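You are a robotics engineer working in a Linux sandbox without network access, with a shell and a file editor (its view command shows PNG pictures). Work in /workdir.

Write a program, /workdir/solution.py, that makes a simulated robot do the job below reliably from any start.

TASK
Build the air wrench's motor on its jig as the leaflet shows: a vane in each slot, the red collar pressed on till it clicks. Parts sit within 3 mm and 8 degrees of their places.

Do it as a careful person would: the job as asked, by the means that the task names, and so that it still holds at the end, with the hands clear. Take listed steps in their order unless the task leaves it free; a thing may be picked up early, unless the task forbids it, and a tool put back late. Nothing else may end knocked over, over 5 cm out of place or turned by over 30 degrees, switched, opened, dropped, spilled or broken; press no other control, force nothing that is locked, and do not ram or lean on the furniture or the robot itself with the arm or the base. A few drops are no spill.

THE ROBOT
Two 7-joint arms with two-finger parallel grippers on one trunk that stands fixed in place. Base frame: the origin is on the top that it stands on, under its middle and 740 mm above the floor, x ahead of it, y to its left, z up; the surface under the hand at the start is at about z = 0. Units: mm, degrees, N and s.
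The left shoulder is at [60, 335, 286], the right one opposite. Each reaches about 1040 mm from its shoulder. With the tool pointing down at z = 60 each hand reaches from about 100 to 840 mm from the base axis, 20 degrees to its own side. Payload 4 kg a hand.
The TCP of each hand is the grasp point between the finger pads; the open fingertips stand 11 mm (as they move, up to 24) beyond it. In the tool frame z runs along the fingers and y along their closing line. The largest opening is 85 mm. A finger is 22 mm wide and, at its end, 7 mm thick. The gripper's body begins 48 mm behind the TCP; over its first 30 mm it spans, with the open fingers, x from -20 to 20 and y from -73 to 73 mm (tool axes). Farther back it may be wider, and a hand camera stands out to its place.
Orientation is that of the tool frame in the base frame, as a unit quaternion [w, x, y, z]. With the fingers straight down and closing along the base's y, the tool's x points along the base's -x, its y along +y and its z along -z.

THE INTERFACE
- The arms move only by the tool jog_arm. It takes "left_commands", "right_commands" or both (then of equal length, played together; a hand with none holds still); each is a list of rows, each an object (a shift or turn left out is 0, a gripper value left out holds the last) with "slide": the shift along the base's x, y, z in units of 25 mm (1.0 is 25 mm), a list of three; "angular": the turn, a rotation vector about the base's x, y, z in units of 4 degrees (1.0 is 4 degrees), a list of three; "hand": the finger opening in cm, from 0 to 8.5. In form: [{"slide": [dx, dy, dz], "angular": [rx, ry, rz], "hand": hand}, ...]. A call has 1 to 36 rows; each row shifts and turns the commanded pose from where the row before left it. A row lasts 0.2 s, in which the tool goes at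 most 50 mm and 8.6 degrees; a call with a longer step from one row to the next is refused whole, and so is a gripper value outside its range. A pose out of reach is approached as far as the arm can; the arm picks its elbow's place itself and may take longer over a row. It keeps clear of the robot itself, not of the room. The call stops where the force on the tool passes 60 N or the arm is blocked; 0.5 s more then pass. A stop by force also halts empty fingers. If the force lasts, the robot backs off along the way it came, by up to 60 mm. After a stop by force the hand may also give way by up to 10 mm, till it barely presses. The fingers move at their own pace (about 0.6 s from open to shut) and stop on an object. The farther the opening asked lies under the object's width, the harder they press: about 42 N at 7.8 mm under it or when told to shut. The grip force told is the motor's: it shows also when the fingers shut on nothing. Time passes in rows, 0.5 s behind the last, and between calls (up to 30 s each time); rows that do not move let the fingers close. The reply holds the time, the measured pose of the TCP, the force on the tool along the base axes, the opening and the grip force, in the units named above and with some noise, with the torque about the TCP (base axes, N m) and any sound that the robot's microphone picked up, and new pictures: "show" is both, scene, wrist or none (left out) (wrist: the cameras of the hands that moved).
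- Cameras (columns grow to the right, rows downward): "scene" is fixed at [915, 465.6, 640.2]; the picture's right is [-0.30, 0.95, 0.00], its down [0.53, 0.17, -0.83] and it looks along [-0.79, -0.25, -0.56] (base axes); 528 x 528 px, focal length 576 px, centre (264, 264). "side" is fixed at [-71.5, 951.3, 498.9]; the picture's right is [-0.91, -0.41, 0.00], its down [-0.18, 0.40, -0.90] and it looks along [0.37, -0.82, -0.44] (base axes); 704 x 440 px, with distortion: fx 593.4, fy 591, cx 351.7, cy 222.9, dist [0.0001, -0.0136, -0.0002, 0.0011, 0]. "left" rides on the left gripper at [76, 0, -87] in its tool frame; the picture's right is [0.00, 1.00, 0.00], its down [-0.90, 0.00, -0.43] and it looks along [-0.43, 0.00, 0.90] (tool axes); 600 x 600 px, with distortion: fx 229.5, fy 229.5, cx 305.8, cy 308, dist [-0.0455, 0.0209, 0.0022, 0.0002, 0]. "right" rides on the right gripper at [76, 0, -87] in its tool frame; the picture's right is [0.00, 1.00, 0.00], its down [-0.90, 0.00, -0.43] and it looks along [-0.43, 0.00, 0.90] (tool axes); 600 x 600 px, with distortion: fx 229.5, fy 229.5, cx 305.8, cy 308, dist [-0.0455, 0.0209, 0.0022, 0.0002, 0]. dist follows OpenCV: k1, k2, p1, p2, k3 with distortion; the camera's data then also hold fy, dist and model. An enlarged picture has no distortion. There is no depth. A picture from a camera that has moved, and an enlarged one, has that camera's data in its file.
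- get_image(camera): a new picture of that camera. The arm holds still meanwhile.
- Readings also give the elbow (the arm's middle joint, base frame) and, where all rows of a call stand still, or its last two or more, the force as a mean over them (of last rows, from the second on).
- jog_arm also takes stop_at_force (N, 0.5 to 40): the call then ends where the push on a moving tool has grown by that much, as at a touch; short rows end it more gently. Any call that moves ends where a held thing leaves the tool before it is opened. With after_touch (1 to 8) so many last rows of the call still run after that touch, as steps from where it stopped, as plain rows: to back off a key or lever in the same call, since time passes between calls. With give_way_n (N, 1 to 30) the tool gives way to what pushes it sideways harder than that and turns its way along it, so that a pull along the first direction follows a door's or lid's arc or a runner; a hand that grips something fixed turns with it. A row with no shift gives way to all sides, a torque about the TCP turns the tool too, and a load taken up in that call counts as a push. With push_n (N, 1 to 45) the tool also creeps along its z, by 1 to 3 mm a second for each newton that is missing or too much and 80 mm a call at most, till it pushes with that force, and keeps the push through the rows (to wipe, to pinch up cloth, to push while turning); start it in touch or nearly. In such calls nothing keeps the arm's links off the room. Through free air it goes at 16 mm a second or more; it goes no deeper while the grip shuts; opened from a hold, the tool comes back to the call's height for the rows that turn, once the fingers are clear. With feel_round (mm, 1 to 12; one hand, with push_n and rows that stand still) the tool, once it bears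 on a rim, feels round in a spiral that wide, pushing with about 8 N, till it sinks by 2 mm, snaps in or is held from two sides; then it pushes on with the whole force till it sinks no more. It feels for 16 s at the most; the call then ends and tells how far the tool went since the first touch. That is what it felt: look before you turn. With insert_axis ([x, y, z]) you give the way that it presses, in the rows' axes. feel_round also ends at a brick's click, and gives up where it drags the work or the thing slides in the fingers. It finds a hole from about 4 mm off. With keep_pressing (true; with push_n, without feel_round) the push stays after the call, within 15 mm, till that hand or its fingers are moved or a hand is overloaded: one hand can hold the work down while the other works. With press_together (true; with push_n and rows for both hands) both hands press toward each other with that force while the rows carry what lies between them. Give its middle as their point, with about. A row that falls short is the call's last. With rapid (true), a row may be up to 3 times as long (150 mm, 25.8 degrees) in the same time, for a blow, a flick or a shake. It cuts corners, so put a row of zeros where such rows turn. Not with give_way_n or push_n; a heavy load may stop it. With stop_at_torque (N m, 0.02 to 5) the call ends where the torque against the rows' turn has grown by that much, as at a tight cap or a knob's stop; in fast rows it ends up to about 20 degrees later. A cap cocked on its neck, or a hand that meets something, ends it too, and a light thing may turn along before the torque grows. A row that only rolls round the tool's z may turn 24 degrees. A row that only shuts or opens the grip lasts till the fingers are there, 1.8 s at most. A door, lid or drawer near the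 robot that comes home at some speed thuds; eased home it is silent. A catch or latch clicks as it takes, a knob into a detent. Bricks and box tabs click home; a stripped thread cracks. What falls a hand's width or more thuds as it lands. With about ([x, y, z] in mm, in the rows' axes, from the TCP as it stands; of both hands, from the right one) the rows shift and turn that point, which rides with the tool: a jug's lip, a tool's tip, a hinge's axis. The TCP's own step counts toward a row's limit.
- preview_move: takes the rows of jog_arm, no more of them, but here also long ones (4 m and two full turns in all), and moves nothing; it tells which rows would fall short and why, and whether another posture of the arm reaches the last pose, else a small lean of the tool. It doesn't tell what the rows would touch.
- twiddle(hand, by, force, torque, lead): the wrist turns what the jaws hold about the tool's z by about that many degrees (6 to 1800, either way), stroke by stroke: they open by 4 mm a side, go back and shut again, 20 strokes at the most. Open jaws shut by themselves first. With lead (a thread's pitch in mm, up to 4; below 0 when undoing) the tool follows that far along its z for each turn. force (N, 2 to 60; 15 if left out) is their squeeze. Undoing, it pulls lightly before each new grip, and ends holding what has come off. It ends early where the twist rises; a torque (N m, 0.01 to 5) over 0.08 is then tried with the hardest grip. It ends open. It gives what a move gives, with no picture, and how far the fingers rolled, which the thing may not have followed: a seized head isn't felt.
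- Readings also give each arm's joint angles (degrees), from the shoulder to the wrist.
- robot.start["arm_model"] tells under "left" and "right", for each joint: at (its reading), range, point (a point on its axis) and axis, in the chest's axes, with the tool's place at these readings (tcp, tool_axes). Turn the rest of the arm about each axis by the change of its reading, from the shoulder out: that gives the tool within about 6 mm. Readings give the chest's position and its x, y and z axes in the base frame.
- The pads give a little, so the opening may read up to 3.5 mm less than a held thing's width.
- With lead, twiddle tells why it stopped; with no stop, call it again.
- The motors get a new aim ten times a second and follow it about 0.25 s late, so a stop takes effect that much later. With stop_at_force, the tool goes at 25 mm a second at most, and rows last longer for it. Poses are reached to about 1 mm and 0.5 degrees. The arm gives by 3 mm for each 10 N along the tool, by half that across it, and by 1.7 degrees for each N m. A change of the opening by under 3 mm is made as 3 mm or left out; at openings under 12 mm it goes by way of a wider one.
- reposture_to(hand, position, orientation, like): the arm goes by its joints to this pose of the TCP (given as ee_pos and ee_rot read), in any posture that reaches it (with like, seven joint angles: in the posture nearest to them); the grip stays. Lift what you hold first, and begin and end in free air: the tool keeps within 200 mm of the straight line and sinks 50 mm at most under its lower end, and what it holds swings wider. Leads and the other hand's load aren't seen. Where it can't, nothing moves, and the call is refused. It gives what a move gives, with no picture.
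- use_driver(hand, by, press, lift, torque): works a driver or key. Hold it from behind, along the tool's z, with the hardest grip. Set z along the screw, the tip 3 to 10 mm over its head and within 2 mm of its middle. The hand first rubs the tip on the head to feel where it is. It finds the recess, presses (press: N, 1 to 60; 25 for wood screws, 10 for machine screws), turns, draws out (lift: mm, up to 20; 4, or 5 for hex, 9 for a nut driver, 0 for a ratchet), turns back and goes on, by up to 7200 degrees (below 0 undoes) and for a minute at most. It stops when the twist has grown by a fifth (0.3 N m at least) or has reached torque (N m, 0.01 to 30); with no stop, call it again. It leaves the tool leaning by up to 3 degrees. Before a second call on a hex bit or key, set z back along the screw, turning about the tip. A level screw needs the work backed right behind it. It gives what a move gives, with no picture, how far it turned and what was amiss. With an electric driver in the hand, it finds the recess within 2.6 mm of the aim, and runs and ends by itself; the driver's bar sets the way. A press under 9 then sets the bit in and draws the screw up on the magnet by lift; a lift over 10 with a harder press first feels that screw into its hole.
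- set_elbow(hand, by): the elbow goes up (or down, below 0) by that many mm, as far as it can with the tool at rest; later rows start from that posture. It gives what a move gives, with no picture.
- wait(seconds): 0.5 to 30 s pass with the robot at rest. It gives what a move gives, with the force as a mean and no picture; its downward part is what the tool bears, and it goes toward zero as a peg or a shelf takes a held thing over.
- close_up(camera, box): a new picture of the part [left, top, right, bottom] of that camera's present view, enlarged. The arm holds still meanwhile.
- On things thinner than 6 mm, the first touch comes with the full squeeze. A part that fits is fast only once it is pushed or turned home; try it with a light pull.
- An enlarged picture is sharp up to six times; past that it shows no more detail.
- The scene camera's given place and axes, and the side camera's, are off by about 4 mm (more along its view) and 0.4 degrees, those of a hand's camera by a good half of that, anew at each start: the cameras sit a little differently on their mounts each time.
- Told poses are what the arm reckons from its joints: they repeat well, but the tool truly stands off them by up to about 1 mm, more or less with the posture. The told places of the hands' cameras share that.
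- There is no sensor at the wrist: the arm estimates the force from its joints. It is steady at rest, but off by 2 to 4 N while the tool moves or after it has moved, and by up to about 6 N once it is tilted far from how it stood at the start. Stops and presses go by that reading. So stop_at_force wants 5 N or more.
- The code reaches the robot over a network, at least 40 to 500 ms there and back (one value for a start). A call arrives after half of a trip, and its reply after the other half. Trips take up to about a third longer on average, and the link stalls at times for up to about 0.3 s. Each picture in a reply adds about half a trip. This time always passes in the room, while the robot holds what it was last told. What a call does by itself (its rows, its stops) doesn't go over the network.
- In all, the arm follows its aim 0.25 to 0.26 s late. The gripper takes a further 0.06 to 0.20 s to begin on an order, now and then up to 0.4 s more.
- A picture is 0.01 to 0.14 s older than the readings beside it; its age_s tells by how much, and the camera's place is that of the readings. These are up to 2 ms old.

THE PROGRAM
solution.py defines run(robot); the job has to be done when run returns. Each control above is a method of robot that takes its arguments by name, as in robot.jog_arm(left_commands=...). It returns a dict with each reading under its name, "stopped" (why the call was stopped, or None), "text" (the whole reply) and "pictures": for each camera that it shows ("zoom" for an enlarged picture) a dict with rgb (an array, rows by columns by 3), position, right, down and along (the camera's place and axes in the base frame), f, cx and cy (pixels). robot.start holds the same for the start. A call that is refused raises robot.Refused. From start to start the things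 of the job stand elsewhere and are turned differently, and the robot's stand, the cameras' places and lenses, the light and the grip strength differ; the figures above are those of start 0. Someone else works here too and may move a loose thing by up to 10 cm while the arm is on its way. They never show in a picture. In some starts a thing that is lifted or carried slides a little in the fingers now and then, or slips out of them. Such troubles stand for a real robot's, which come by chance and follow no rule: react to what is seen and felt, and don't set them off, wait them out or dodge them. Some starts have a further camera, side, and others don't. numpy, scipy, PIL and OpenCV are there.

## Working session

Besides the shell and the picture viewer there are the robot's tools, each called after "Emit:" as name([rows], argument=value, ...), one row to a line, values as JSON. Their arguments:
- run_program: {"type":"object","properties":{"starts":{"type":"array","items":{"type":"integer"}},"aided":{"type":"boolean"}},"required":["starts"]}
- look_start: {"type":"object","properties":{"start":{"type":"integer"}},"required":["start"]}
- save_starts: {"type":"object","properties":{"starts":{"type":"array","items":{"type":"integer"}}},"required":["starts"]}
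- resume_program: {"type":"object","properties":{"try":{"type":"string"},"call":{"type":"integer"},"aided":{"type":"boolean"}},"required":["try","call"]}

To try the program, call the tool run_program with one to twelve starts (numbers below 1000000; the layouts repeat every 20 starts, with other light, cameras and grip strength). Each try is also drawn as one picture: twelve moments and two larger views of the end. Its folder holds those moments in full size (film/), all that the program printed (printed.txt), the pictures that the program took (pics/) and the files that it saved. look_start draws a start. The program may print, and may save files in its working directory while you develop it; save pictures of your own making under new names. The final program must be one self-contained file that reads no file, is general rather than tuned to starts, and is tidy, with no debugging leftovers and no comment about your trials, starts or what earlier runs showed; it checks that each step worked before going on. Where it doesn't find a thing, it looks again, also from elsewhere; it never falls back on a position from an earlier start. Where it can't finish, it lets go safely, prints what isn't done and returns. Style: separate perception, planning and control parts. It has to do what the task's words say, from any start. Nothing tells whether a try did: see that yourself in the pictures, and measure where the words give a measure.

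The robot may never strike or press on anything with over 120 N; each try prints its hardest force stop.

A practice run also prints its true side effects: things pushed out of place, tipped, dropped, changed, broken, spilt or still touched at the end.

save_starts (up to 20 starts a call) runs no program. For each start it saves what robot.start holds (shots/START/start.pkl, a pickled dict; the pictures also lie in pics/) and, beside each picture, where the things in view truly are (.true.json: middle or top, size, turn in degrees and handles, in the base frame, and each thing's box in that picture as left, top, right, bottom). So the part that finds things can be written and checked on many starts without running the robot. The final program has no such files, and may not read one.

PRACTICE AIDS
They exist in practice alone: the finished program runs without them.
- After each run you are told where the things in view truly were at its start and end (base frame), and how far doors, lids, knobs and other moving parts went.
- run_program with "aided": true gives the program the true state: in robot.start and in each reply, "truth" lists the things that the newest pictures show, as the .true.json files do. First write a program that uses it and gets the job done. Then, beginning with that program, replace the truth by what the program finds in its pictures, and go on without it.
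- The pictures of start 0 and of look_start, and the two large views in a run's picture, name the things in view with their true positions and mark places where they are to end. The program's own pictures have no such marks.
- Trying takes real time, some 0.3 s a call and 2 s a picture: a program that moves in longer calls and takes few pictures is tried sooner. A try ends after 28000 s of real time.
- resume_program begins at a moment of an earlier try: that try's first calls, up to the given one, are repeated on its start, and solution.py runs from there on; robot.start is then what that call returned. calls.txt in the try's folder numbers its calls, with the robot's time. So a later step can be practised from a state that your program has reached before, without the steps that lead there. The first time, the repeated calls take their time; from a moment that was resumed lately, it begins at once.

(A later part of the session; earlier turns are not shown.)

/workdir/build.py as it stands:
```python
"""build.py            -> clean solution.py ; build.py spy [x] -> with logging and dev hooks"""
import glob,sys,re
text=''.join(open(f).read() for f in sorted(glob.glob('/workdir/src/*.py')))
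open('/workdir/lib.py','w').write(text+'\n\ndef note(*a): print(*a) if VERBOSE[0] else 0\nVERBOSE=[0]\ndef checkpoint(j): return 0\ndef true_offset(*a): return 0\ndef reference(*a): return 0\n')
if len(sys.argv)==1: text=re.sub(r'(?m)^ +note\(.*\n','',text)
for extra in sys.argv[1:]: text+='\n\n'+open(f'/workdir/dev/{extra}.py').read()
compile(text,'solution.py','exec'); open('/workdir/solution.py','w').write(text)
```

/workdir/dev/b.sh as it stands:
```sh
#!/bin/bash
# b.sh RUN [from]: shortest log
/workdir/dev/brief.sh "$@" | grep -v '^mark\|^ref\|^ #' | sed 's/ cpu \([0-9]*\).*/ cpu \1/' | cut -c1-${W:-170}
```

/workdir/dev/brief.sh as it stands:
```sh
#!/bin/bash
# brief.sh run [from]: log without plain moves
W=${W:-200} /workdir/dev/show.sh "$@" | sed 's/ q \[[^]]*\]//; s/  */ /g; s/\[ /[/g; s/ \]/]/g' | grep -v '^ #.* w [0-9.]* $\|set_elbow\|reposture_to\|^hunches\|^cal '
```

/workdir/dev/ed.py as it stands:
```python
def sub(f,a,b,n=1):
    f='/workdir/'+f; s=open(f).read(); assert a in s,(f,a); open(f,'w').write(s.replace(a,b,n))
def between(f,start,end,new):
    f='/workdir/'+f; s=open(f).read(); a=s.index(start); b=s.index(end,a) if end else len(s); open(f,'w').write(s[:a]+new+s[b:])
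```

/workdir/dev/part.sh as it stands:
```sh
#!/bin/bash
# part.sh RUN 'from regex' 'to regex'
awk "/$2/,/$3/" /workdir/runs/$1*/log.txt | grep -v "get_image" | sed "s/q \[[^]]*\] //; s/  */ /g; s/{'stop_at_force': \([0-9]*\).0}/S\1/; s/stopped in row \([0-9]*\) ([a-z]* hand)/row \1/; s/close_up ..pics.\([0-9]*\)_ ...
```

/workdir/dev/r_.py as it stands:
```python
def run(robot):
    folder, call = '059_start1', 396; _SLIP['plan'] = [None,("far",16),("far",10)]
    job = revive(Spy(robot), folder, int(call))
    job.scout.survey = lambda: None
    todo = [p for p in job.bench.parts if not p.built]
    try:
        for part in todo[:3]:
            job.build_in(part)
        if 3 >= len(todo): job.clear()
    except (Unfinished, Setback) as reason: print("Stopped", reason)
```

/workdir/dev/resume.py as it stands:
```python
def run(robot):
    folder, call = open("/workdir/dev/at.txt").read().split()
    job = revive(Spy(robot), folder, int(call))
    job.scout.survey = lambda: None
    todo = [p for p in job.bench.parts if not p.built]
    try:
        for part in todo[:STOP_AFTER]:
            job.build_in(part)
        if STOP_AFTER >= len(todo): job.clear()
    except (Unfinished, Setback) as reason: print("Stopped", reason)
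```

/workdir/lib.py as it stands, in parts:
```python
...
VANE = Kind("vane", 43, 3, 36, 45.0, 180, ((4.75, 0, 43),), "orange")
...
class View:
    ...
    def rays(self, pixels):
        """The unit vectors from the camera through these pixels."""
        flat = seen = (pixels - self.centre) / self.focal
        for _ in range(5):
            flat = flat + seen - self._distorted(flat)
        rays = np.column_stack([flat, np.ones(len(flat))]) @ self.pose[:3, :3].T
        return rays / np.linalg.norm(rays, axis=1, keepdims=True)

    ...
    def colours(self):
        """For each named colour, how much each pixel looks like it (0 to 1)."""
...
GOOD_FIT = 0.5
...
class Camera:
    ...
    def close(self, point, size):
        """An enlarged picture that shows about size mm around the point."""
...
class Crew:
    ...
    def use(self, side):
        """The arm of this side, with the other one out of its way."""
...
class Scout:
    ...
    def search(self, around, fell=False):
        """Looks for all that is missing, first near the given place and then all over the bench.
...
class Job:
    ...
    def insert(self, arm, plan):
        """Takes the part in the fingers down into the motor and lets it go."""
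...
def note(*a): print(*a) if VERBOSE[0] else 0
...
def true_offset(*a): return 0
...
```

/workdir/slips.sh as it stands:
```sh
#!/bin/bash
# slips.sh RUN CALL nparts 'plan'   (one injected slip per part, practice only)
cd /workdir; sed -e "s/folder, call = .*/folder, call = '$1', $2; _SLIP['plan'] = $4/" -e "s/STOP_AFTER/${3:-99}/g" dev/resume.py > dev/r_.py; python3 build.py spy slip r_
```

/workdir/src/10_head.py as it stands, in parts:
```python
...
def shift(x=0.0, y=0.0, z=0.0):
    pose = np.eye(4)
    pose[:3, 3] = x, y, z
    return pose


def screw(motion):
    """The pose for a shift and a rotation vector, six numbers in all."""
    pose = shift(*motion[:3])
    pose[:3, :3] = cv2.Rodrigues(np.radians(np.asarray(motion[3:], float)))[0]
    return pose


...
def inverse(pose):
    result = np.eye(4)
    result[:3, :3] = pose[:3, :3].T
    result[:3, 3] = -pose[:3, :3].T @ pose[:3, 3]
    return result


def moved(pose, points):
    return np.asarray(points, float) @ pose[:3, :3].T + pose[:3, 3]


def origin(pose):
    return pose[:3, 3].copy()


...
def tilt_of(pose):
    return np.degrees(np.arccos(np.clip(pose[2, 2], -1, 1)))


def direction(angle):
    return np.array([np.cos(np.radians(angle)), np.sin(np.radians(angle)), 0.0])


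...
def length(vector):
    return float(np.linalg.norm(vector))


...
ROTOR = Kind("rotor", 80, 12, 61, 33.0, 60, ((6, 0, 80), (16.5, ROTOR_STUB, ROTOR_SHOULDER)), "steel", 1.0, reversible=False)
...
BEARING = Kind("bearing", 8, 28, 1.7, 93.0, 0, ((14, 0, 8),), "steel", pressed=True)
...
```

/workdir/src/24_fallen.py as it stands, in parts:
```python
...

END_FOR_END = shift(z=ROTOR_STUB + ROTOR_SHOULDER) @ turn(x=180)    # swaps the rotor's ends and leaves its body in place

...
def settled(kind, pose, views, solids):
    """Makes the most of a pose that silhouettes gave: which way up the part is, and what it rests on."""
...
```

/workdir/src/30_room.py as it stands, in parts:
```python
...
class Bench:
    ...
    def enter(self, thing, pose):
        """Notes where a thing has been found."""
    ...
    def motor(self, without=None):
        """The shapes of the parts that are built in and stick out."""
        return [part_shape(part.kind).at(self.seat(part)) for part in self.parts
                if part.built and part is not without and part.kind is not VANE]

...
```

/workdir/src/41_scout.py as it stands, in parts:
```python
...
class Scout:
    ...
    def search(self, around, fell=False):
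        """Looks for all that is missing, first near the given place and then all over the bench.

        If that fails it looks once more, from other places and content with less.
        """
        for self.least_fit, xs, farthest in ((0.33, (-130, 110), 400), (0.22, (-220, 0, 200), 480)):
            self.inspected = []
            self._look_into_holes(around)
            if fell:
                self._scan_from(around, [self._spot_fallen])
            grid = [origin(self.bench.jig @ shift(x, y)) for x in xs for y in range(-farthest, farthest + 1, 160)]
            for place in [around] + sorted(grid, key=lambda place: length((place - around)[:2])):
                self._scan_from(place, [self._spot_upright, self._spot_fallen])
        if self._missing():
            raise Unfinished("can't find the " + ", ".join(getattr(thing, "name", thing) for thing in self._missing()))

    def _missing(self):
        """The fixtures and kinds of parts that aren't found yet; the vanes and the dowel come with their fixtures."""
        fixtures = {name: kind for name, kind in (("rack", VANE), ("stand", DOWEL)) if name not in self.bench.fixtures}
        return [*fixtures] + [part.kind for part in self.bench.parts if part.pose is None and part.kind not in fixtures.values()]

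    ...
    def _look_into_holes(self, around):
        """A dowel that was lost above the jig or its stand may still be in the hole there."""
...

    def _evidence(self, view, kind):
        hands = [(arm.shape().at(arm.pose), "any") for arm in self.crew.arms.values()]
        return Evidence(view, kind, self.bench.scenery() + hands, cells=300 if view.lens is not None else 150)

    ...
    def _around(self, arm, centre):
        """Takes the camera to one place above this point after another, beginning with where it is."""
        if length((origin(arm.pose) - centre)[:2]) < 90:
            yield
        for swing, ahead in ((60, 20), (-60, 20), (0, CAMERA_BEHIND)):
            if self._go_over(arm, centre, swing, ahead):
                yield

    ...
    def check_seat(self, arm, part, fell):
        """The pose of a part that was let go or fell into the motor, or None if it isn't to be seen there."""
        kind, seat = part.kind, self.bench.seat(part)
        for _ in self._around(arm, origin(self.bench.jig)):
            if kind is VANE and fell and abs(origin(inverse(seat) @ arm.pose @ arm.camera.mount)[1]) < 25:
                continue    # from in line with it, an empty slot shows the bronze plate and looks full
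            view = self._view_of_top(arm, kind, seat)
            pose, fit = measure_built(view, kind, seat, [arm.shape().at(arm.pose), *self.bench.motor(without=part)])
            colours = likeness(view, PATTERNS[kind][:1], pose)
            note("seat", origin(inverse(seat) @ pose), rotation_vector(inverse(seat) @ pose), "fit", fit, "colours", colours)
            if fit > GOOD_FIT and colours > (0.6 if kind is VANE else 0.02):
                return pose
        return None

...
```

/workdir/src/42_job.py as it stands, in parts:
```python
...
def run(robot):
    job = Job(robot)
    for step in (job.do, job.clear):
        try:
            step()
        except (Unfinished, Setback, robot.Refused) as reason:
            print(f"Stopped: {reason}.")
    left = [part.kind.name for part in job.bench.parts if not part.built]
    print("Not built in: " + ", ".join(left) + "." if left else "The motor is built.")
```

```bash
cd /workdir && dev/b.sh 060_start1 | grep -v '^hunch\|^suspects \[\]' | cut -c1-170 | head -70;  python3 dev/fallen_test.py 060_start1 bearing
```

```text
== alloy end plate 0.0 @396 cpu 1
suspects [('alloy',[311.0,151.0,89.0]),('alloy',[344.0,174.0,0.0])]
inspect alloy end plate [310.69 150.87 89.11] -> [323.55 161.95 97.71] axis [-0.76 -0.1 -0.64] fit 0.24 true ([-1.6,-1.9,1.3],44)
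inspect alloy end plate [343.77 173.73 0.] -> [317.26 159.27 90.4] axis [-0.15 0.21 -0.97] fit 0.17 true ([4.7,0.7,8.6],44)
suspects [('alloy',[265.0,248.0,0.0])]
inspect alloy end plate [265.43 248.34 0.] -> [281.88 183.55 6.] axis [-0. 0. -1.] fit -0.02 true ([40.1,-23.6,93.0],44)
recognise alloy end plate 0.12 [247.96 111.36 0.] [244.39 121.58 0.] 20 fit 0.22 colours 0.02
suspects [('alloy',[309.0,148.0,72.0])]
suspects [('alloy',[399.0,234.0,-0.0])]
inspect alloy end plate [398.97 234.36 -0.] -> [363.04 302.33 29.35] axis [0.03 0.94 -0.33] fit -0.04 true ([-41.0,-142.3,69.7],44)
recognise alloy end plate 0.12 [350.85 133.82 0.] [355.41 133.49 0.] 64 fit 0.11 colours 0.09
suspects [('alloy',[363.0,147.0,0.0])]
inspect alloy end plate [362.88 147.05 0.] -> [319.19 166.27 82.39] axis [0.55 0.83 -0.] fit 0.18 true ([2.8,-6.3,16.6],44)
recognise alloy end plate 0.06 [286.44 -481.43 0.] [277.4 -482.73 0.] -113 fit 0.16 colours 0.06
suspects [('alloy',[288.0,-502.0,-0.0])]
suspects [('alloy',[46.0,820.0,0.0])]
inspect alloy end plate [45.94 820.19 0.] -> [19.04 859.3 9.11] axis [-0.08 0.07 -0.99] fit -0.03 true ([303.0,-699.3,89.9],44)
suspects [('alloy',[309.0,153.0,89.0]),('alloy',[345.0,171.0,0.0])]
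inspect alloy end plate [309.36 152.89 89.23] -> [323.44 161.64 97.55] axis [-0.74 -0.05 -0.67] fit 0.21 true ([-1.4,-1.6,1.4],44)
inspect alloy end plate [344.89 170.86 0.] -> [318.46 160.67 94.84] axis [-0.48 -0.04 -0.88] fit 0.24 true ([3.5,-0.7,4.2],44)
plan right 29.6 lean 25 58 width 58 72.0 goal [375.61 -125.15 26.89] 68
put down [375.61 -125.15 26.89] 68 lean 58
lowered [375.45 -124.93 25.96] [375.61 -125.15 26.89]
== alloy end plate 0.0 @539 cpu 91
suspects [('alloy',[371.0,-135.0,-0.0])]
inspect alloy end plate [370.53 -135.3 -0.] -> [370.46 -134.57 6.] axis [0. -0. -1.] fit 1.0 true ([0.5,-0.4,0.0],180)
plan right 32.7 lean 45 45 width 58 72.0 goal [378.61 -124.77 29.] 90
SETBACK the fingers didn't close on it
== alloy end plate 0.0 @561 cpu 112
suspects [('alloy',[312.0,-201.0,-0.0])]
inspect alloy end plate [312.16 -200.92 -0.] -> [314.78 -198.47 6.] axis [0. -0. -1.] fit 1.0 true ([2.2,2.5,0.0],180)
plan right 33.6 lean 45 45 width 58 72.0 goal [378.61 -124.77 29.] 90
put down [375.61 -125.58 29.] 90 lean 45
lowered [375.3 -125.39 29.01] [375.61 -125.58 29.]
== alloy end plate 0.0 @590 cpu 133
put down [377.08 -123.56 20.51] 45 lean 45
lowered [377.02 -122.93 19.57] [377.08 -123.56 20.51]
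== alloy end plate 0.0 @596 cpu 133
suspects [('alloy',[375.0,-117.0,-0.0])]
inspect alloy end plate [374.7 -117.41 -0.] -> [374.74 -117.37 6.] axis [0. 0. 1.] fit 1.0 true ([0.3,-0.6,0.0],0)
plan right 4.2 lean 0 0 width 58 72.0 goal [294.89 160.21 89.] 0
confirm [374.86 -117.69 0.] -114.43 was [374.74 -117.37 0.] -114.4 fit 0.93 colours 0.65
hold [0.18 0.19 21.94] moved [0.03 0.19 -0.16] [0.1 0.3 -0.06] fit 0.97 true ([-0.8,-0.4,0.3],0) tilt 0.28
hold [0.16 -0.07 22.29] moved [-0.02 -0.26 0.34] [-0.07 -0.17 0.04] fit 0.99 true ([-0.4,-0.2,-0.2],0) tilt 0.28
hold [0.15 -0.07 22.37] moved [-0.01 -0. 0.09] [-0.01 -0.11 0.15] fit 0.98 true ([-0.1,0.4,-0.4],0) tilt 0.39
hold [0.13 0.14 22.35] moved [-0.02 0.21 -0.02] [0.1 -0.17 0.19] fit 0.99 true ([-0.4,0.2,-0.2],0) tilt 0.13
lowered [294.74 160.4 88.85] [294.13 159.96 89.]
seat [-0.24 0.02 -0.01] [-0.07 0.11 -0.18] fit 0.99 colours 0.67
== bearing 0.0 @637 cpu 144
plan right 3.7 lean 0 0 width 28 42.0 goal [294.89 160.21 100.5] 0
confirm [369.08 -9.84 0.] 0.0 was [368.55 -8.73 0.] 0.0 fit 1.0 colours 1.0
hold [-0.77 0.33 26.37] moved [0.1 0.33 -0.13] [0.1 1.04 0.] fit 0.98 true ([-0.2,-0.0,0.0],0) tilt 1.04
== INJECTED bearing far 16 from [-4. -0. 122.] -> [([-8,3,112],41)]
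SETBACK it slipped out of the fingers
== bearing 0.0 @658 cpu 146
recognise bearing 0.23 [250.32 132.32 0.] [260.88 140.92 0.] 0 fit 0.32 colours 0.09
recognise bearing 0.11 [209.42 211.83 0.] [213.19 201.65 0.] 0 fit 0.23 colours 0.07
recognise bearing 0.13 [205.28 71.28 0.] [201.8 81.05 0.] 0 fit 0.28 colours 0.09
recognise bearing 0.07 [207.28 121.28 0.] [215.86 111.1 0.] 0 fit 0.28 colours 0.02
recognise bearing 0.24 [360.26 210.38 0.] [349.72 209.44 0.] 0 fit 0.17 colours 0.24
recognise bearing 0.07 [20.26 -57.62 0.] [24.35 -62.37 0.] 0 fit 0.15 colours 0.08
suspects [('beari',[90.0,-53.0,0.0])]
inspect bearing [90.1 -52.66 0.] -> [95.1 -35.9 14.56] axis [0.84 -0.48 0.25] fit -0.86 true ([191.9,198.9,97.4],41)
recognise bearing 0.15 [347.94 154.61 0.] [337.46 146.46 0.] 0 fit 0.34 colours 0.11
recognise bearing 0.13 [343.94 102.61 0.] [353.87 97.43 0.] 0 fit 0.14 colours 0.0
suspects [('beari',[86.0,-36.0,-0.0])]
recognise bearing 0.24 [243.23 165.57 0.] [253.4 175.13 0.] 0 fit 0.32 colours 0.15
recognise bearing 0.23 [241.17 164.71 0.] [251.21 172.33 0.] 0 fit 0.35 colours 0.14
recognise bearing 0.09 [68.74 -43.77 0.] [77.6 -38.82 0.] 0 fit 0.2 colours 0.06
start1 689 beari fit -0.86 (was -0.86) - raw tilt 76 tilt 75.5 dir -30 | true ([191.9, 198.9, 97.4], 41, 102.0) 6.1s
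```

View /workdir/runs/060_start1/film.png

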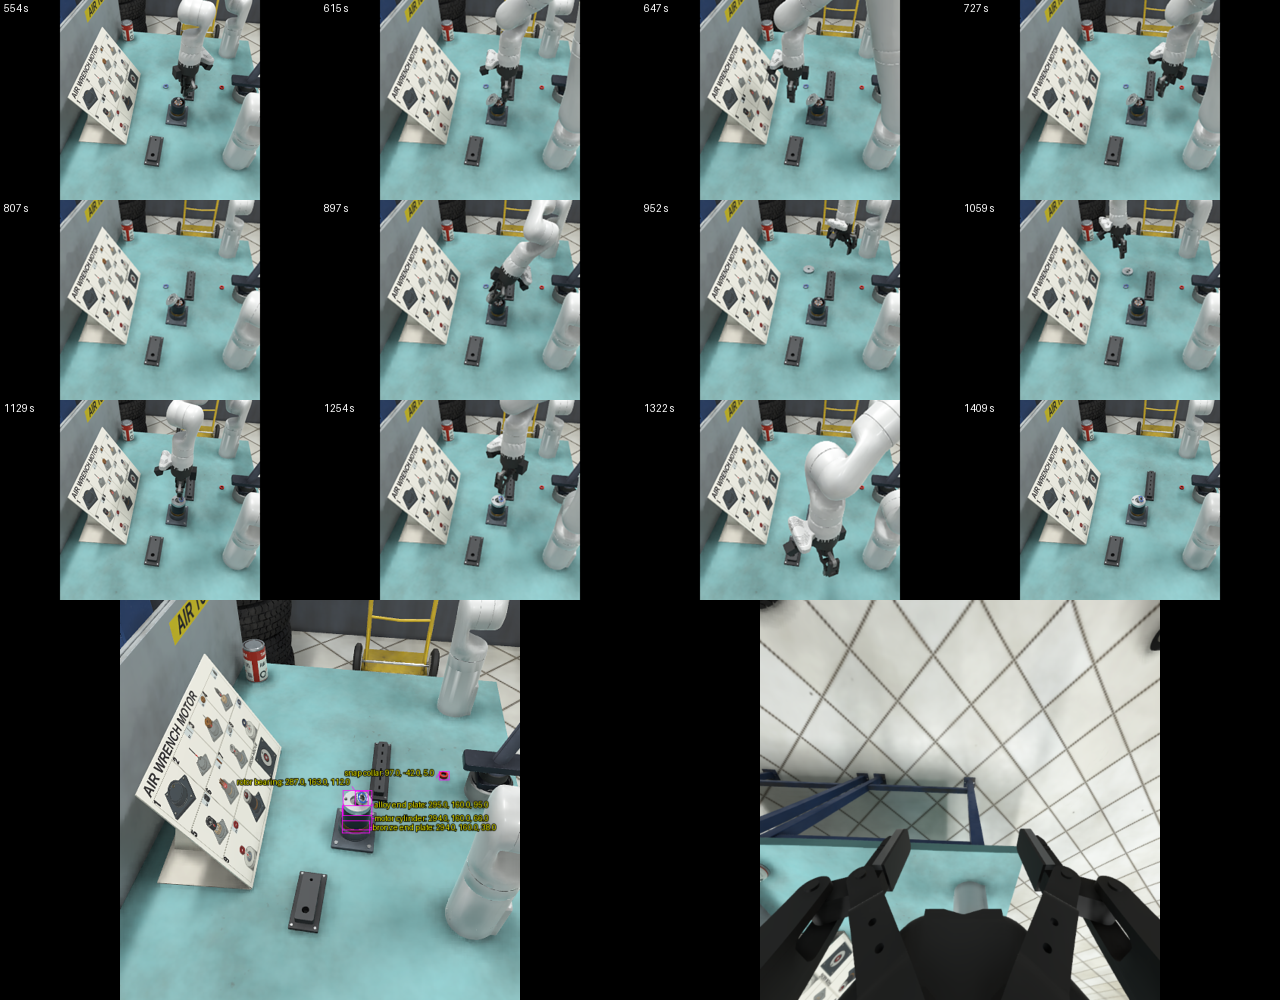

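```bash
cd /workdir && sed -n '/^class Part/,/^class Bench/p;/def enter/,/^    def /p' src/30_room.py; python3 - <<'E'
import sys; sys.path.insert(0,'dev')
from ed import *
sub('src/24_fallen.py','''END_FOR_END =''','''def find_seal(views, around):
    """The pose of a bearing that lies or leans near this point, from its blue seal alone. None if there is none."""
    blues = [np.argwhere(cv2.erode(view.colours["blue"], np.ones((5, 5))) > 0.9)[::20, ::-1] + 0.5 for view in views]
    bundles = [(origin(view.pose), view.rays(pixels)) for view, pixels in zip(views, blues) if len(pixels) > 20]
    if len(bundles) < 2:
        return None

    def errors(values):
        to_seal = inverse(screw([*values, 0]))
        lines = [(moved(to_seal, eye), rays @ to_seal[:3, :3].T) for eye, rays in bundles]
        return np.linalg.norm(np.vstack([eye - eye[2] / rays[:, 2:] * rays for eye, rays in lines]), axis=1) - SEAL_RADIUS

    fit = min((least_squares(errors, [*around, *(25 * direction(angle)[:2])], loss="soft_l1") for angle in range(0, 360, 90)),
              key=lambda each: each.cost)
    return screw([*fit.x, 0]) @ shift(z=-BEARING.height) if np.median(abs(fit.fun)) < 0.8 else None


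END_FOR_END =''')
sub('src/41_scout.py','''    def _evidence(self''','''    def _look_on_motor(self, around):
        """A bearing that was lost above the motor may lie on top of it, where only its seal stands out."""
        top = moved(self.bench.jig, [0, 0, ROTOR.top])
        if BEARING in self._missing() and length(top - around) < 50:
            arm = self.crew.use(self.crew.busy)
            pose = find_seal([arm.camera.close(top, 80) for _ in self._around(arm, top)], top)
            note("seal", None if pose is None else (origin(pose), tilt_of(pose), true_offset(BEARING, pose, np.eye(4))))
            if pose is not None:
                self.bench.enter(BEARING, settled(BEARING, pose, [], self.bench.motor()))

    def _evidence(self''')
sub('src/41_scout.py','''            self._look_into_holes(around)
''','''            self._look_into_holes(around)
            self._look_on_motor(around)
''')
E
grep -n "SHAFT_RADIUS\|PIN_OFFSET =" src/10_head.py
```

```text
class Part:
    kind: Kind
    angle: float = 0.0          # its turn in the built motor
    pose: np.ndarray = None     # None while it isn't known where it is
    inserted: bool = False      # it has been let go into the motor
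    built: bool = False         # it has been found to sit right there

    @property
    def fallen(self):
        return tilt_of(self.pose) > 3


class Bench:
    def enter(self, thing, pose):
        """Notes where a thing has been found."""
        if thing not in FIXTURE_SHAPES:
            next(part for part in self.parts if part.kind is thing and part.pose is None).pose = pose
            return
        self.fixtures[thing] = pose
        kind, pockets = {"rack": (VANE, RACK_POCKETS), "stand": (DOWEL, (STAND_POCKET,))}.get(thing, (None, ()))
        poses = sorted((pose @ shift(y=y, z=POCKET_FLOOR) @ turn(z=90) for y in pockets), key=lambda each: apart(each, self.jig))
        for part, pocket in zip([part for part in self.parts if part.kind is kind], poses):
            part.pose = pocket

    def turn_rotor(self, by):
101:PIN_OFFSET = 23.0       # from the motor's axis to the dowel
105:SHAFT_RADIUS = 6.0
```

```bash
cd /workdir && python3 - <<'E'
import sys; sys.path.insert(0,'dev')
from ed import *
sub('src/10_head.py','SHAFT_RADIUS = 6.0\n','SHAFT_RADIUS = 6.0\nSEAL_RADIUS = 10.0      # the middle of the bearing\'s blue ring\n')
sub('src/24_fallen.py','np.median(abs(fit.fun)) < 0.8','np.median(abs(fit.fun)) < 1.3')
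E
./slips.sh 060_start1 658 2 '[None,("far",10)]'
```

```text
(no output)
```

Emit:
resume_program(try="060_start1", call=658, aided=true)

```text
start 1: the program ran to its end; ended at 1394 s after 172 calls; force stops 0; side effects: none; picture: runs/061_start1/film.png
truly, at the start (base frame, mm): long dowel middle [365.0, 310.0, 54.0], turned -90.0 degrees; bronze end plate middle [158.0, 142.0, 8.0], turned 23.0 degrees; slotted rotor middle [206.0, 450.0, 40.0], turned -36.0 degrees; motor cylinder middle [424.0, 164.0, 24.0], turned -157.0 degrees; fibre vane middle [250.0, 40.0, 30.0], turned -90.0 degrees; fibre vane middle [250.0, 10.0, 30.0], turned -90.0 degrees; fibre vane middle [250.0, -20.0, 30.0], turned -90.0 degrees; fibre vane middle [250.0, -50.0, 30.0], turned -90.0 degrees; fibre vane middle [250.0, -80.0, 30.0], turned -90.0 degrees; fibre vane middle [250.0, -110.0, 30.0], turned -90.0 degrees; alloy end plate middle [290.0, -256.0, 6.0], turned 174.0 degrees; rotor bearing middle [369.0, -10.0, 4.0], turned 85.0 degrees; snap collar middle [97.0, -42.0, 5.0], turned 149.0 degrees; leaflet middle [591.0, 134.0, 133.0], turned -86.0 degrees
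truly, at the end (base frame, mm): long dowel middle [318.0, 160.0, 60.0], turned -121.0 degrees; bronze end plate middle [294.0, 160.0, 38.0], turned -89.0 degrees; slotted rotor middle [294.0, 160.0, 73.0], turned -92.0 degrees; motor cylinder middle [294.0, 160.0, 66.0], turned -89.0 degrees; fibre vane middle [294.0, 172.0, 67.0], turned -90.0 degrees; fibre vane middle [294.0, 148.0, 67.0], turned 87.0 degrees; fibre vane middle [282.0, 167.0, 67.0], turned -32.0 degrees; fibre vane middle [284.0, 154.0, 67.0], turned 28.0 degrees; alloy end plate middle [294.0, 159.0, 95.0], turned -87.0 degrees; rotor bearing middle [294.0, 160.0, 97.0], turned 86.0 degrees; snap collar middle [294.0, 160.0, 106.0], turned 161.0 degrees
collar: it slipped out of the fingers
collar: it isn't where it was
```

```bash
cd /workdir; dev/b.sh 061_start1 | grep -v '^hunch\|^suspects \[\]\|^recog' | cut -c1-170 | head -50; ./slips.sh 050_start1 62 3 '[("over",27),("far",14),("far",20)]'
```

```text
== bearing 0.0 @658 cpu 1
seal (array([289.37,161.91,108.71]),np.float64(40.08366023123871),([0.0,0.1,0.2],41))
plan right 9.1 lean 10 50 width 28 42.0 goal [375.29 0.42 0.] 0
put down [375.29 0.41 0.01] 0 lean 50
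lowered [376.2 0.54 -0.97] [375.29 0.41 0.01]
== bearing 0.0 @683 cpu 3
plan right 3.7 lean 0 0 width 28 42.0 goal [294.89 160.21 100.5] 0
confirm [376.39 0.63 0.01] -59.85 was [375.29 0.41 0.01] -59.85 fit 1.0 colours 1.0
hold [0.68 0.03 26.39] moved [0.06 0.03 0.5] [-0.07 0.68 -0.] fit 0.97 true ([0.2,0.1,-0.2],0) tilt 1.03
lowered [294.51 160.31 109.8] [294.26 160.14 100.5]
touch 17.12
pressed -0.18 False
seat [-0.61 -0.93 0.] [0. 0. 0.] fit 0.96 colours 0.88
== collar 0.0 @727 cpu 5
plan right 21.0 lean 30 30 width 22 36.0 goal [294.89 160.21 101.] 0
confirm [96.7 -41.73 0.] 0.0 was [97.16 -41.98 0.] 0.0 fit 0.94 colours 1.0
hold [-8.43 0.03 27.7] moved [0.03 0.03 0.37] [-0.02 0.32 -0.] fit 0.94 true ([-0.3,-0.1,-0.8],0) tilt 0.35
== INJECTED collar far 10 from [2. -1. 122.] -> [([5,-3,112],51)]
SETBACK it slipped out of the fingers
== collar 0.0 @749 cpu 7
suspects [('colla',[299.0,156.0,101.0])]
inspect collar [299.3 156.35 101.] -> [297.01 154.11 105.5] axis [0. 0. 1.] fit 1.0 true ([3.0,2.9,6.5],51)
plan right 22.1 lean 10 10 width 22 36.0 goal [294.89 160.21 101.] 0
confirm [291.09 159.29 101.] 0.0 was [297.01 154.11 101.] 0.0 fit 0.46 colours 0.39
SETBACK it isn't where it was
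== collar 0.0 @766 cpu 17
suspects [('colla',[299.0,157.0,101.0])]
inspect collar [299.27 156.74 101.] -> [299.79 157.55 111.05] axis [0.74 -0.32 0.59] fit 0.85 true ([0.2,-0.5,1.0],51)
plan right 9.9 lean 55 1 width 22 36.0 goal [375.29 0.42 0.] 0
put down [375.29 0.41 0.01] 0 lean 1
lowered [375.17 0.35 -0.6] [375.29 0.41 0.01]
== collar 0.0 @793 cpu 27
plan right 6.2 lean 0 0 width 22 36.0 goal [294.89 160.21 101.] 0
confirm [374.5 0.64 0.01] -209.85 was [375.29 0.41 0.01] -209.85 fit 0.96 colours 1.0
hold [0.01 0.23 26.4] moved [0.04 0.23 0.42] [-0.21 0.47 -0.] fit 0.92 true ([0.3,-0.2,-0.4],0) tilt 0.16
lowered [294.05 159.82 102.3] [294.04 159.69 101.]
touch 1.12
pressed -0.18 True
seat [-0.81 -0.5 0.] [0. 0. 0.] fit 0.95 colours 0.98
```

Emit:
resume_program(try="050_start1", call=62, aided=true)

```text
start 1: the program ran to its end; ended at 493 s after 253 calls; force stops 0; side effects: none; picture: runs/062_start1/film.png
truly, at the start (base frame, mm): long dowel middle [365.0, 310.0, 54.0], turned -90.0 degrees; bronze end plate middle [158.0, 142.0, 8.0], turned 23.0 degrees; slotted rotor middle [206.0, 450.0, 40.0], turned -36.0 degrees; motor cylinder middle [424.0, 164.0, 24.0], turned -157.0 degrees; fibre vane middle [250.0, 40.0, 30.0], turned -90.0 degrees; fibre vane middle [250.0, 10.0, 30.0], turned -90.0 degrees; fibre vane middle [250.0, -20.0, 30.0], turned -90.0 degrees; fibre vane middle [250.0, -50.0, 30.0], turned -90.0 degrees; fibre vane middle [250.0, -80.0, 30.0], turned -90.0 degrees; fibre vane middle [250.0, -110.0, 30.0], turned -90.0 degrees; alloy end plate middle [290.0, -256.0, 6.0], turned 174.0 degrees; rotor bearing middle [369.0, -10.0, 4.0], turned 85.0 degrees; snap collar middle [97.0, -42.0, 5.0],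 turned 149.0 degrees; leaflet middle [591.0, 134.0, 133.0], turned -86.0 degrees
truly, at the end (base frame, mm): long dowel middle [319.0, 160.0, 60.0], turned -121.0 degrees; bronze end plate middle [295.0, 160.0, 38.0], turned -90.0 degrees; slotted rotor middle [295.0, 160.0, 73.0], turned -91.0 degrees; motor cylinder middle [424.0, 164.0, 24.0], turned -157.0 degrees; fibre vane middle [250.0, 40.0, 30.0], turned -90.0 degrees; fibre vane middle [250.0, 10.0, 30.0], turned -90.0 degrees; fibre vane middle [250.0, -20.0, 30.0], turned -90.0 degrees; fibre vane middle [250.0, -50.0, 30.0], turned -90.0 degrees; fibre vane middle [250.0, -80.0, 30.0], turned -90.0 degrees; fibre vane middle [250.0, -110.0, 30.0], turned -90.0 degrees; alloy end plate middle [290.0, -256.0, 6.0], turned 174.0 degrees; rotor bearing middle [369.0, -10.0, 4.0], turned 85.0 degrees; snap collar middle [97.0, -42.0, 5.0], turned 149.0 degrees; leaflet middle [591.0, 134.0, 133.0], turned -86.0 degrees
dowel: it slipped out of the fingers
bronze end plate: it slipped out of the fingers
bronze end plate: it stands proud
bronze end plate: it isn't where it was
rotor: the right arm didn't get through: out of reach
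rotor: it slipped out of the fingers
rotor: it stands proud
```

```bash
cd /workdir && dev/b.sh 062_start1 | grep -v '^hunch\|^suspects \[\]\|^recog\|^hold' | cut -c1-170 | head -60; W=220 dev/part.sh 062_start1 '== rotor' 'out of reach' | cut -c1-260 | tail -8; grep -B4 'out of reach' runs/062_start1/log.txt | cut -c1-260 | head -8
```

```text
== dowel 0.0 @62 cpu 1
plan left 2.0 lean 0 0 width 5 19.0 goal [317.89 160.27 14.] 0
confirm [365.4 310.06 8.] 89.95 was [365.81 310.25 8.] 89.95 fit 1.0 colours 1.0
== INJECTED dowel over 27 from [24. -0. 26.] -> [([23,0,73],0)]
SETBACK it slipped out of the fingers
== dowel 0.0 @88 cpu 3
lowered [318.7 159.5 24.34] [318.43 159.96 14.]
touch 10.56
pressed -1.14 False
seat [-1. 0.17 0.] [0. 0. 0.] fit 1.0 colours 1.0
== bronze end plate 0.0 @117 cpu 4
plan right 11.5 lean 0 0 width 58 72.0 goal [294.89 160.21 30.] 0
confirm [157.82 142.59 0.] -246.61 was [159.05 142.65 0.] -246.88 fit 0.9 colours 1.0
== INJECTED bronze end plate far 14 from [-5. 1. 115.] -> [([-14,-1,59],90)]
SETBACK it slipped out of the fingers
== bronze end plate 0.0 @143 cpu 7
seat [2.53 -0.54 -0.19] [3.8 -1.09 1.78] fit 0.29 colours 0.35
seat [-0.01 1.54 1.21] [-5.85 3.87 -2.25] fit 0.48 colours 0.3
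seat [1.79 2.5 2.17] [2.39 0.15 -1.59] fit 0.4 colours 0.23
seat [-1.04 -1.94 1.63] [-13.34 -2.84 -2.38] fit 0.52 colours 0.33
SETBACK it stands proud
== bronze end plate 0.0 @153 cpu 9
plan right 11.8 lean 0 0 width 58 72.0 goal [294.89 160.21 30.] 0
confirm [300.42 159.55 46.63] -182.62 was [293.86 158.27 31.63] -2.62 fit 0.26 colours 0.26
SETBACK it isn't where it was
== bronze end plate 0.0 @158 cpu 10
suspects [('bronz',[275.0,156.0,34.0])]
inspect bronze end plate [275.1 156.03 33.6] -> [278.63 160.16 58.28] axis [1. -0.01 -0.09] fit 0.33 true ([2.4,-1.2,0.7],90)
plan right 21.1 lean 10 40 width 58 72.0 goal [372.93 -115. 20.51] 45
put down [372.95 -114.99 20.51] 45 lean 40
lowered [373.14 -115.23 14.85] [372.95 -114.99 20.51]
== bronze end plate 0.0 @186 cpu 22
suspects [('bronz',[379.0,-127.0,-0.0])]
inspect bronze end plate [379.09 -126.56 -0.] -> [379.53 -125.1 7.5] axis [0. -0. -1.] fit 1.0 true ([-0.5,0.1,0.5],180)
plan right 32.9 lean 45 45 width 58 72.0 goal [371.83 -113.1 29.] 90
put down [371.83 -113.1 29.] 90 lean 45
lowered [372.63 -113.82 28.86] [371.83 -113.1 29.]
== bronze end plate 0.0 @216 cpu 44
put down [378.91 -115.45 20.51] 45 lean 45
lowered [378.49 -115.77 18.88] [378.91 -115.45 20.51]
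== bronze end plate 0.0 @222 cpu 44
suspects [('bronz',[369.0,-127.0,0.0])]
inspect bronze end plate [369.11 -126.86 0.] -> [369.92 -126.24 7.5] axis [0. 0. 1.] fit 1.0 true ([0.1,-0.8,0.5],0)
plan right 9.6 lean 0 0 width 58 72.0 goal [294.89 160.21 30.] 0
confirm [370.45 -126.19 0.] -138.9 was [369.92 -126.24 0.] -139.24 fit 0.8 colours 0.96
lowered [294.75 159.91 29.57] [294.81 160.11 30.]
seat [-0.6 -0.14 0.44] [0.17 0.47 -0.1] fit 0.99 colours 0.62
== rotor 30 @262 cpu 57
plan right 12.8 lean 20 20 width 12 26.0 goal [294.89 160.21 33.] 0
SETBACK the right arm didn't get through: out of reach
== rotor 30 @266 cpu 57
plan left 13.4 lean 10 10 width 12 26.0 goal [294.89 160.21 33.] 0
confirm [206.23 450.6 0.] 24.46 was [206.95 449.46 0.] 24.38 fit 0.98 colours 0.63
== INJECTED rotor far 20 from [-3. -0. 115.] -> [([3,0,84],11),([74,-170,4],0)]
SETBACK it slipped out of the fingers
== rotor 30 @292 cpu 59
seat [2.44 -1.53 12.97] [2.24 4. -0.4] fit 0.86 colours 0.77
SETBACK it stands proud
== rotor 30 @293 cpu 59
plan left 0.9 lean 0 0 width 12 26.0 goal [294.89 160.21 33.] 0
 #310 t485.9 l n18 S7 [290.4, 159.6, 134.9] F [-0.5, 1.2, -1.3] g 37.7 w 12.0 
 #311 t487.6 l n5 S7 [290.4, 159.6, 128.3] F [-0.9, 1.0, -1.1] g 37.6 w 12.0 
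 #312 t489.5 l n6 S7 [290.5, 159.7, 120.2] F [-1.2, 1.3, 1.6] g 38.1 w 12.0 
lowered [295.1 159.49 32.28] [295.26 159.62 33. ]
 #313 t490.7 l n1 2.1 [290.4, 159.7, 119.1] F [-0.4, 1.0, 1.7] g 0.1 w 21.3 
 #314 t492.4 l n5 [290.1, 159.5, 154.0] F [-0.6, 2.0, -0.1] g 0.0 w 21.3 
 #315 pic 356
seat [ 0.32 -0.46 -0.13] [ 0.05 0.02 -0.82] fit 1.0 colours 0.74
plan right 12.8 lean 20 20 width 12 26.0 goal [294.89 160.21  33.  ] 0
  #264 t416.5 r n9  2.6 [208.0, 441.2, 148.3] F [-1.8, 0.1, 0.9] g 0.0 w 26.0 q [73, 64, -10, 33, 1, 65, 23]  
  #265 t417.4 r n1   [209.3, 441.7, 123.1] F [0.2, 1.8, 1.2] g 0.0 w 26.0 q [73, 64, -10, 37, 1, 60, 23]  
  #266 t418.3 r n1   [207.0, 440.8, 117.0] F [-0.6, -0.4, -0.6] g 0.1 w 26.0 q [74, 65, -10, 36, 1, 61, 23]  
SETBACK the right arm didn't get through: out of reach
```

```bash
cd /workdir; python3 - <<'E'
import glob,re,collections
import numpy as np
D=collections.defaultdict(list)
for f in sorted(glob.glob('runs/05*/log.txt')+glob.glob('runs/049*/log.txt')):
    if re.search('05[1237-9]',f): continue
    k=None
    for l in open(f):
        if l.startswith('== ') and 'INJ' not in l: k=l.split()[1]
        m=re.match(r'(seat|confirm) .* fit ([\d.]+) colours ([\d.]+)',l)
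        if m: D[m[1],k].append((float(m[2]),float(m[3])))
        m=re.match(r'(hold|mark) (\w*).* fit ([\d.]+)',l)
        if m: D[m[1]+m[2],k].append((float(m[3]),0))
for k,v in sorted(D.items()): print(k,len(v),sorted(v)[:5])
E
```

```text
('confirm', 'alloy') 21 [(0.74, 0.1), (0.84, 0.31), (0.87, 0.33), (0.87, 0.42), (0.88, 0.42)]
('confirm', 'bearing') 22 [(0.91, 1.0), (0.93, 0.98), (0.93, 1.0), (0.93, 1.0), (0.93, 1.0)]
('confirm', 'bronze') 26 [(0.65, 1.0), (0.7, 1.0), (0.75, 1.0), (0.76, 0.99), (0.79, 1.0)]
('confirm', 'collar') 21 [(0.38, 0.52), (0.88, 0.98), (0.91, 0.99), (0.92, 1.0), (0.93, 1.0)]
('confirm', 'cylinder') 24 [(0.04, 0.0), (0.14, 0.49), (0.16, 0.0), (0.88, 1.0), (0.9, 1.0)]
('confirm', 'dowel') 21 [(0.95, 1.0), (0.95, 1.0), (1.0, 1.0), (1.0, 1.0), (1.0, 1.0)]
('confirm', 'rotor') 23 [(0.39, 0.61), (0.81, 0.74), (0.82, 0.68), (0.86, 0.73), (0.87, 0.67)]
('confirm', 'vane') 130 [(0.87, 1.0), (0.89, 1.0), (0.89, 1.0), (0.9, 1.0), (0.93, 1.0)]
('hold', 'alloy') 80 [(0.87, 0), (0.87, 0), (0.9, 0), (0.91, 0), (0.92, 0)]
('hold', 'bearing') 20 [(0.83, 0), (0.86, 0), (0.92, 0), (0.92, 0), (0.92, 0)]
('hold', 'bronze') 62 [(0.75, 0), (0.76, 0), (0.76, 0), (0.76, 0), (0.8, 0)]
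('hold', 'collar') 20 [(0.9, 0), (0.9, 0), (0.91, 0), (0.92, 0), (0.93, 0)]
('hold', 'cylinder') 91 [(0.74, 0), (0.75, 0), (0.76, 0), (0.76, 0), (0.81, 0)]
('hold', 'dowel') 30 [(0.73, 0), (0.8, 0), (0.81, 0), (0.82, 0), (0.87, 0)]
('hold', 'rotor') 20 [(0.84, 0), (0.86, 0), (0.87, 0), (0.9, 0), (0.9, 0)]
('hold', 'vane') 122 [(0.75, 0), (0.75, 0), (0.99, 0), (1.0, 0), (1.0, 0)]
('markdowel', 'alloy') 20 [(1.0, 0), (1.0, 0), (1.0, 0), (1.0, 0), (1.0, 0)]
('markdowel', 'bronze') 20 [(0.92, 0), (1.0, 0), (1.0, 0), (1.0, 0), (1.0, 0)]
('markdowel', 'cylinder') 22 [(0.33, 0), (0.38, 0), (1.0, 0), (1.0, 0), (1.0, 0)]
('markjig', 'bronze') 20 [(0.74, 0), (0.83, 0), (0.84, 0), (0.85, 0), (0.9, 0)]
('markjig', 'dowel') 29 [(0.77, 0), (0.9, 0), (0.91, 0), (0.91, 0), (0.91, 0)]
('markplate', 'cylinder') 22 [(0.55, 0), (0.95, 0), (0.95, 0), (0.95, 0), (0.97, 0)]
('markplate', 'rotor') 20 [(0.75, 0), (0.8, 0), (0.92, 0), (0.96, 0), (0.97, 0)]
('markrotor', 'cylinder') 22 [(0.51, 0), (0.64, 0), (0.97, 0), (0.98, 0), (0.98, 0)]
('markrotor', 'vane') 132 [(0.68, 0), (0.73, 0), (0.75, 0), (0.76, 0), (0.76, 0)]
('markshaft', 'alloy') 20 [(1.0, 0), (1.0, 0), (1.0, 0), (1.0, 0), (1.0, 0)]
('markshaft', 'bearing') 40 [(0.81, 0), (0.83, 0), (0.85, 0), (0.87, 0), (0.88, 0)]
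('markshaft', 'collar') 40 [(0.82, 0), (0.9, 0), (0.91, 0), (0.92, 0), (0.93, 0)]
('seat', 'alloy') 20 [(0.97, 0.46), (0.97, 0.48), (0.98, 0.3), (0.98, 0.39), (0.98, 0.6)]
('seat', 'bearing') 20 [(0.94, 0.87), (0.95, 0.86), (0.95, 0.87), (0.95, 0.88), (0.96, 0.87)]
('seat', 'bronze') 20 [(0.98, 0.82), (0.98, 0.99), (0.99, 0.81), (0.99, 0.88), (0.99, 0.92)]
('seat', 'collar') 20 [(0.8, 0.98), (0.86, 0.93), (0.91, 0.98), (0.92, 0.9), (0.92, 0.98)]
('seat', 'cylinder') 20 [(0.93, 0.97), (0.95, 0.97), (0.96, 0.83), (0.96, 0.96), (0.96, 0.97)]
('seat', 'dowel') 20 [(0.85, 1.0), (0.98, 1.0), (1.0, 1.0), (1.0, 1.0), (1.0, 1.0)]
('seat', 'rotor') 20 [(0.96, 0.7), (0.98, 0.76), (0.99, 0.7), (0.99, 0.76), (0.99, 0.77)]
('seat', 'vane') 134 [(0.43, 0.0), (0.43, 0.5), (0.47, 0.41), (0.49, 0.0), (0.5, 0.25)]
```

```bash
cd /workdir && python3 - <<'E'
import sys; sys.path.insert(0,'dev')
from ed import *
sub('src/41_scout.py','''            if fit > GOOD_FIT and colours > (0.6 if kind is VANE else 0.02):
''','''            if (fit > GOOD_FIT and colours > 0.6) if kind is VANE else (fit > 0.65 and colours > 0.02):
''')
sub('src/42_job.py','''        except (Unfinished, Setback, robot.Refused) as reason:
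            print(f"Stopped: {reason}.")''','''        except Exception as reason:    # whatever stops the job, the hands are still to be cleared
            print(f"Stopped: {reason}.")
            note(__import__("traceback").format_exc())''')
E
cat > dev/verdict.py <<'E'
"""verdict.py RUNGLOB: the true end state as last logged, vanes' radial offsets, setbacks"""
import sys,glob,re,pickle,numpy as np
for d in sorted(glob.glob(f'/workdir/runs/{sys.argv[1]}*')):
    L=open(d+'/log.txt').read().split('\n')
    last=[l for l in L if l.startswith('== collar') or l.startswith('== bearing')]
    if not last: print(d[14:],'UNFINISHED'); continue
    l=max(last[::-1],key=lambda l:l.count('van('))
    rot=re.search(r'rot\((-?\d+),(-?\d+)',l); c=np.array([int(rot[1]),int(rot[2])])
    v=[round(float(np.hypot(*(np.array([int(a),int(b)])-c)))-11.6,1) for a,b in re.findall(r'van\((-?\d+),(-?\d+)',l)]
    print(d[14:],v,'bedded' if any(x.startswith('bedded') for x in L) else '', 'Fmax',max(max(abs(float(x)) for x in m.split(',')) for m in re.findall(r' F \[([^\]]*)\]','\n'.join(L))))
E
python3 dev/verdict.py 055;  python3 build.py spy
```

```text
055_start10 [1.4, 0.9, 0.4, 0.4, 1.4, 0.1]  Fmax 25.4
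055_start12 [0.1, 1.8, -0.6, 0.4, -1.3, -0.2]  Fmax 43.1
055_start13 [0.1, -0.4, 1.4, -0.6, 0.1, -0.4]  Fmax 42.5
055_start5 [0.1, 0.1, -0.6, 1.4, -0.4, 2.3]  Fmax 38.9
055_start6 [-0.4, 1.4, -0.6, 1.4, -0.4, 1.4]  Fmax 38.9
055_start9 [-0.4, 2.3, -0.6, 0.4, 0.9, -0.8]  Fmax 41.6
```

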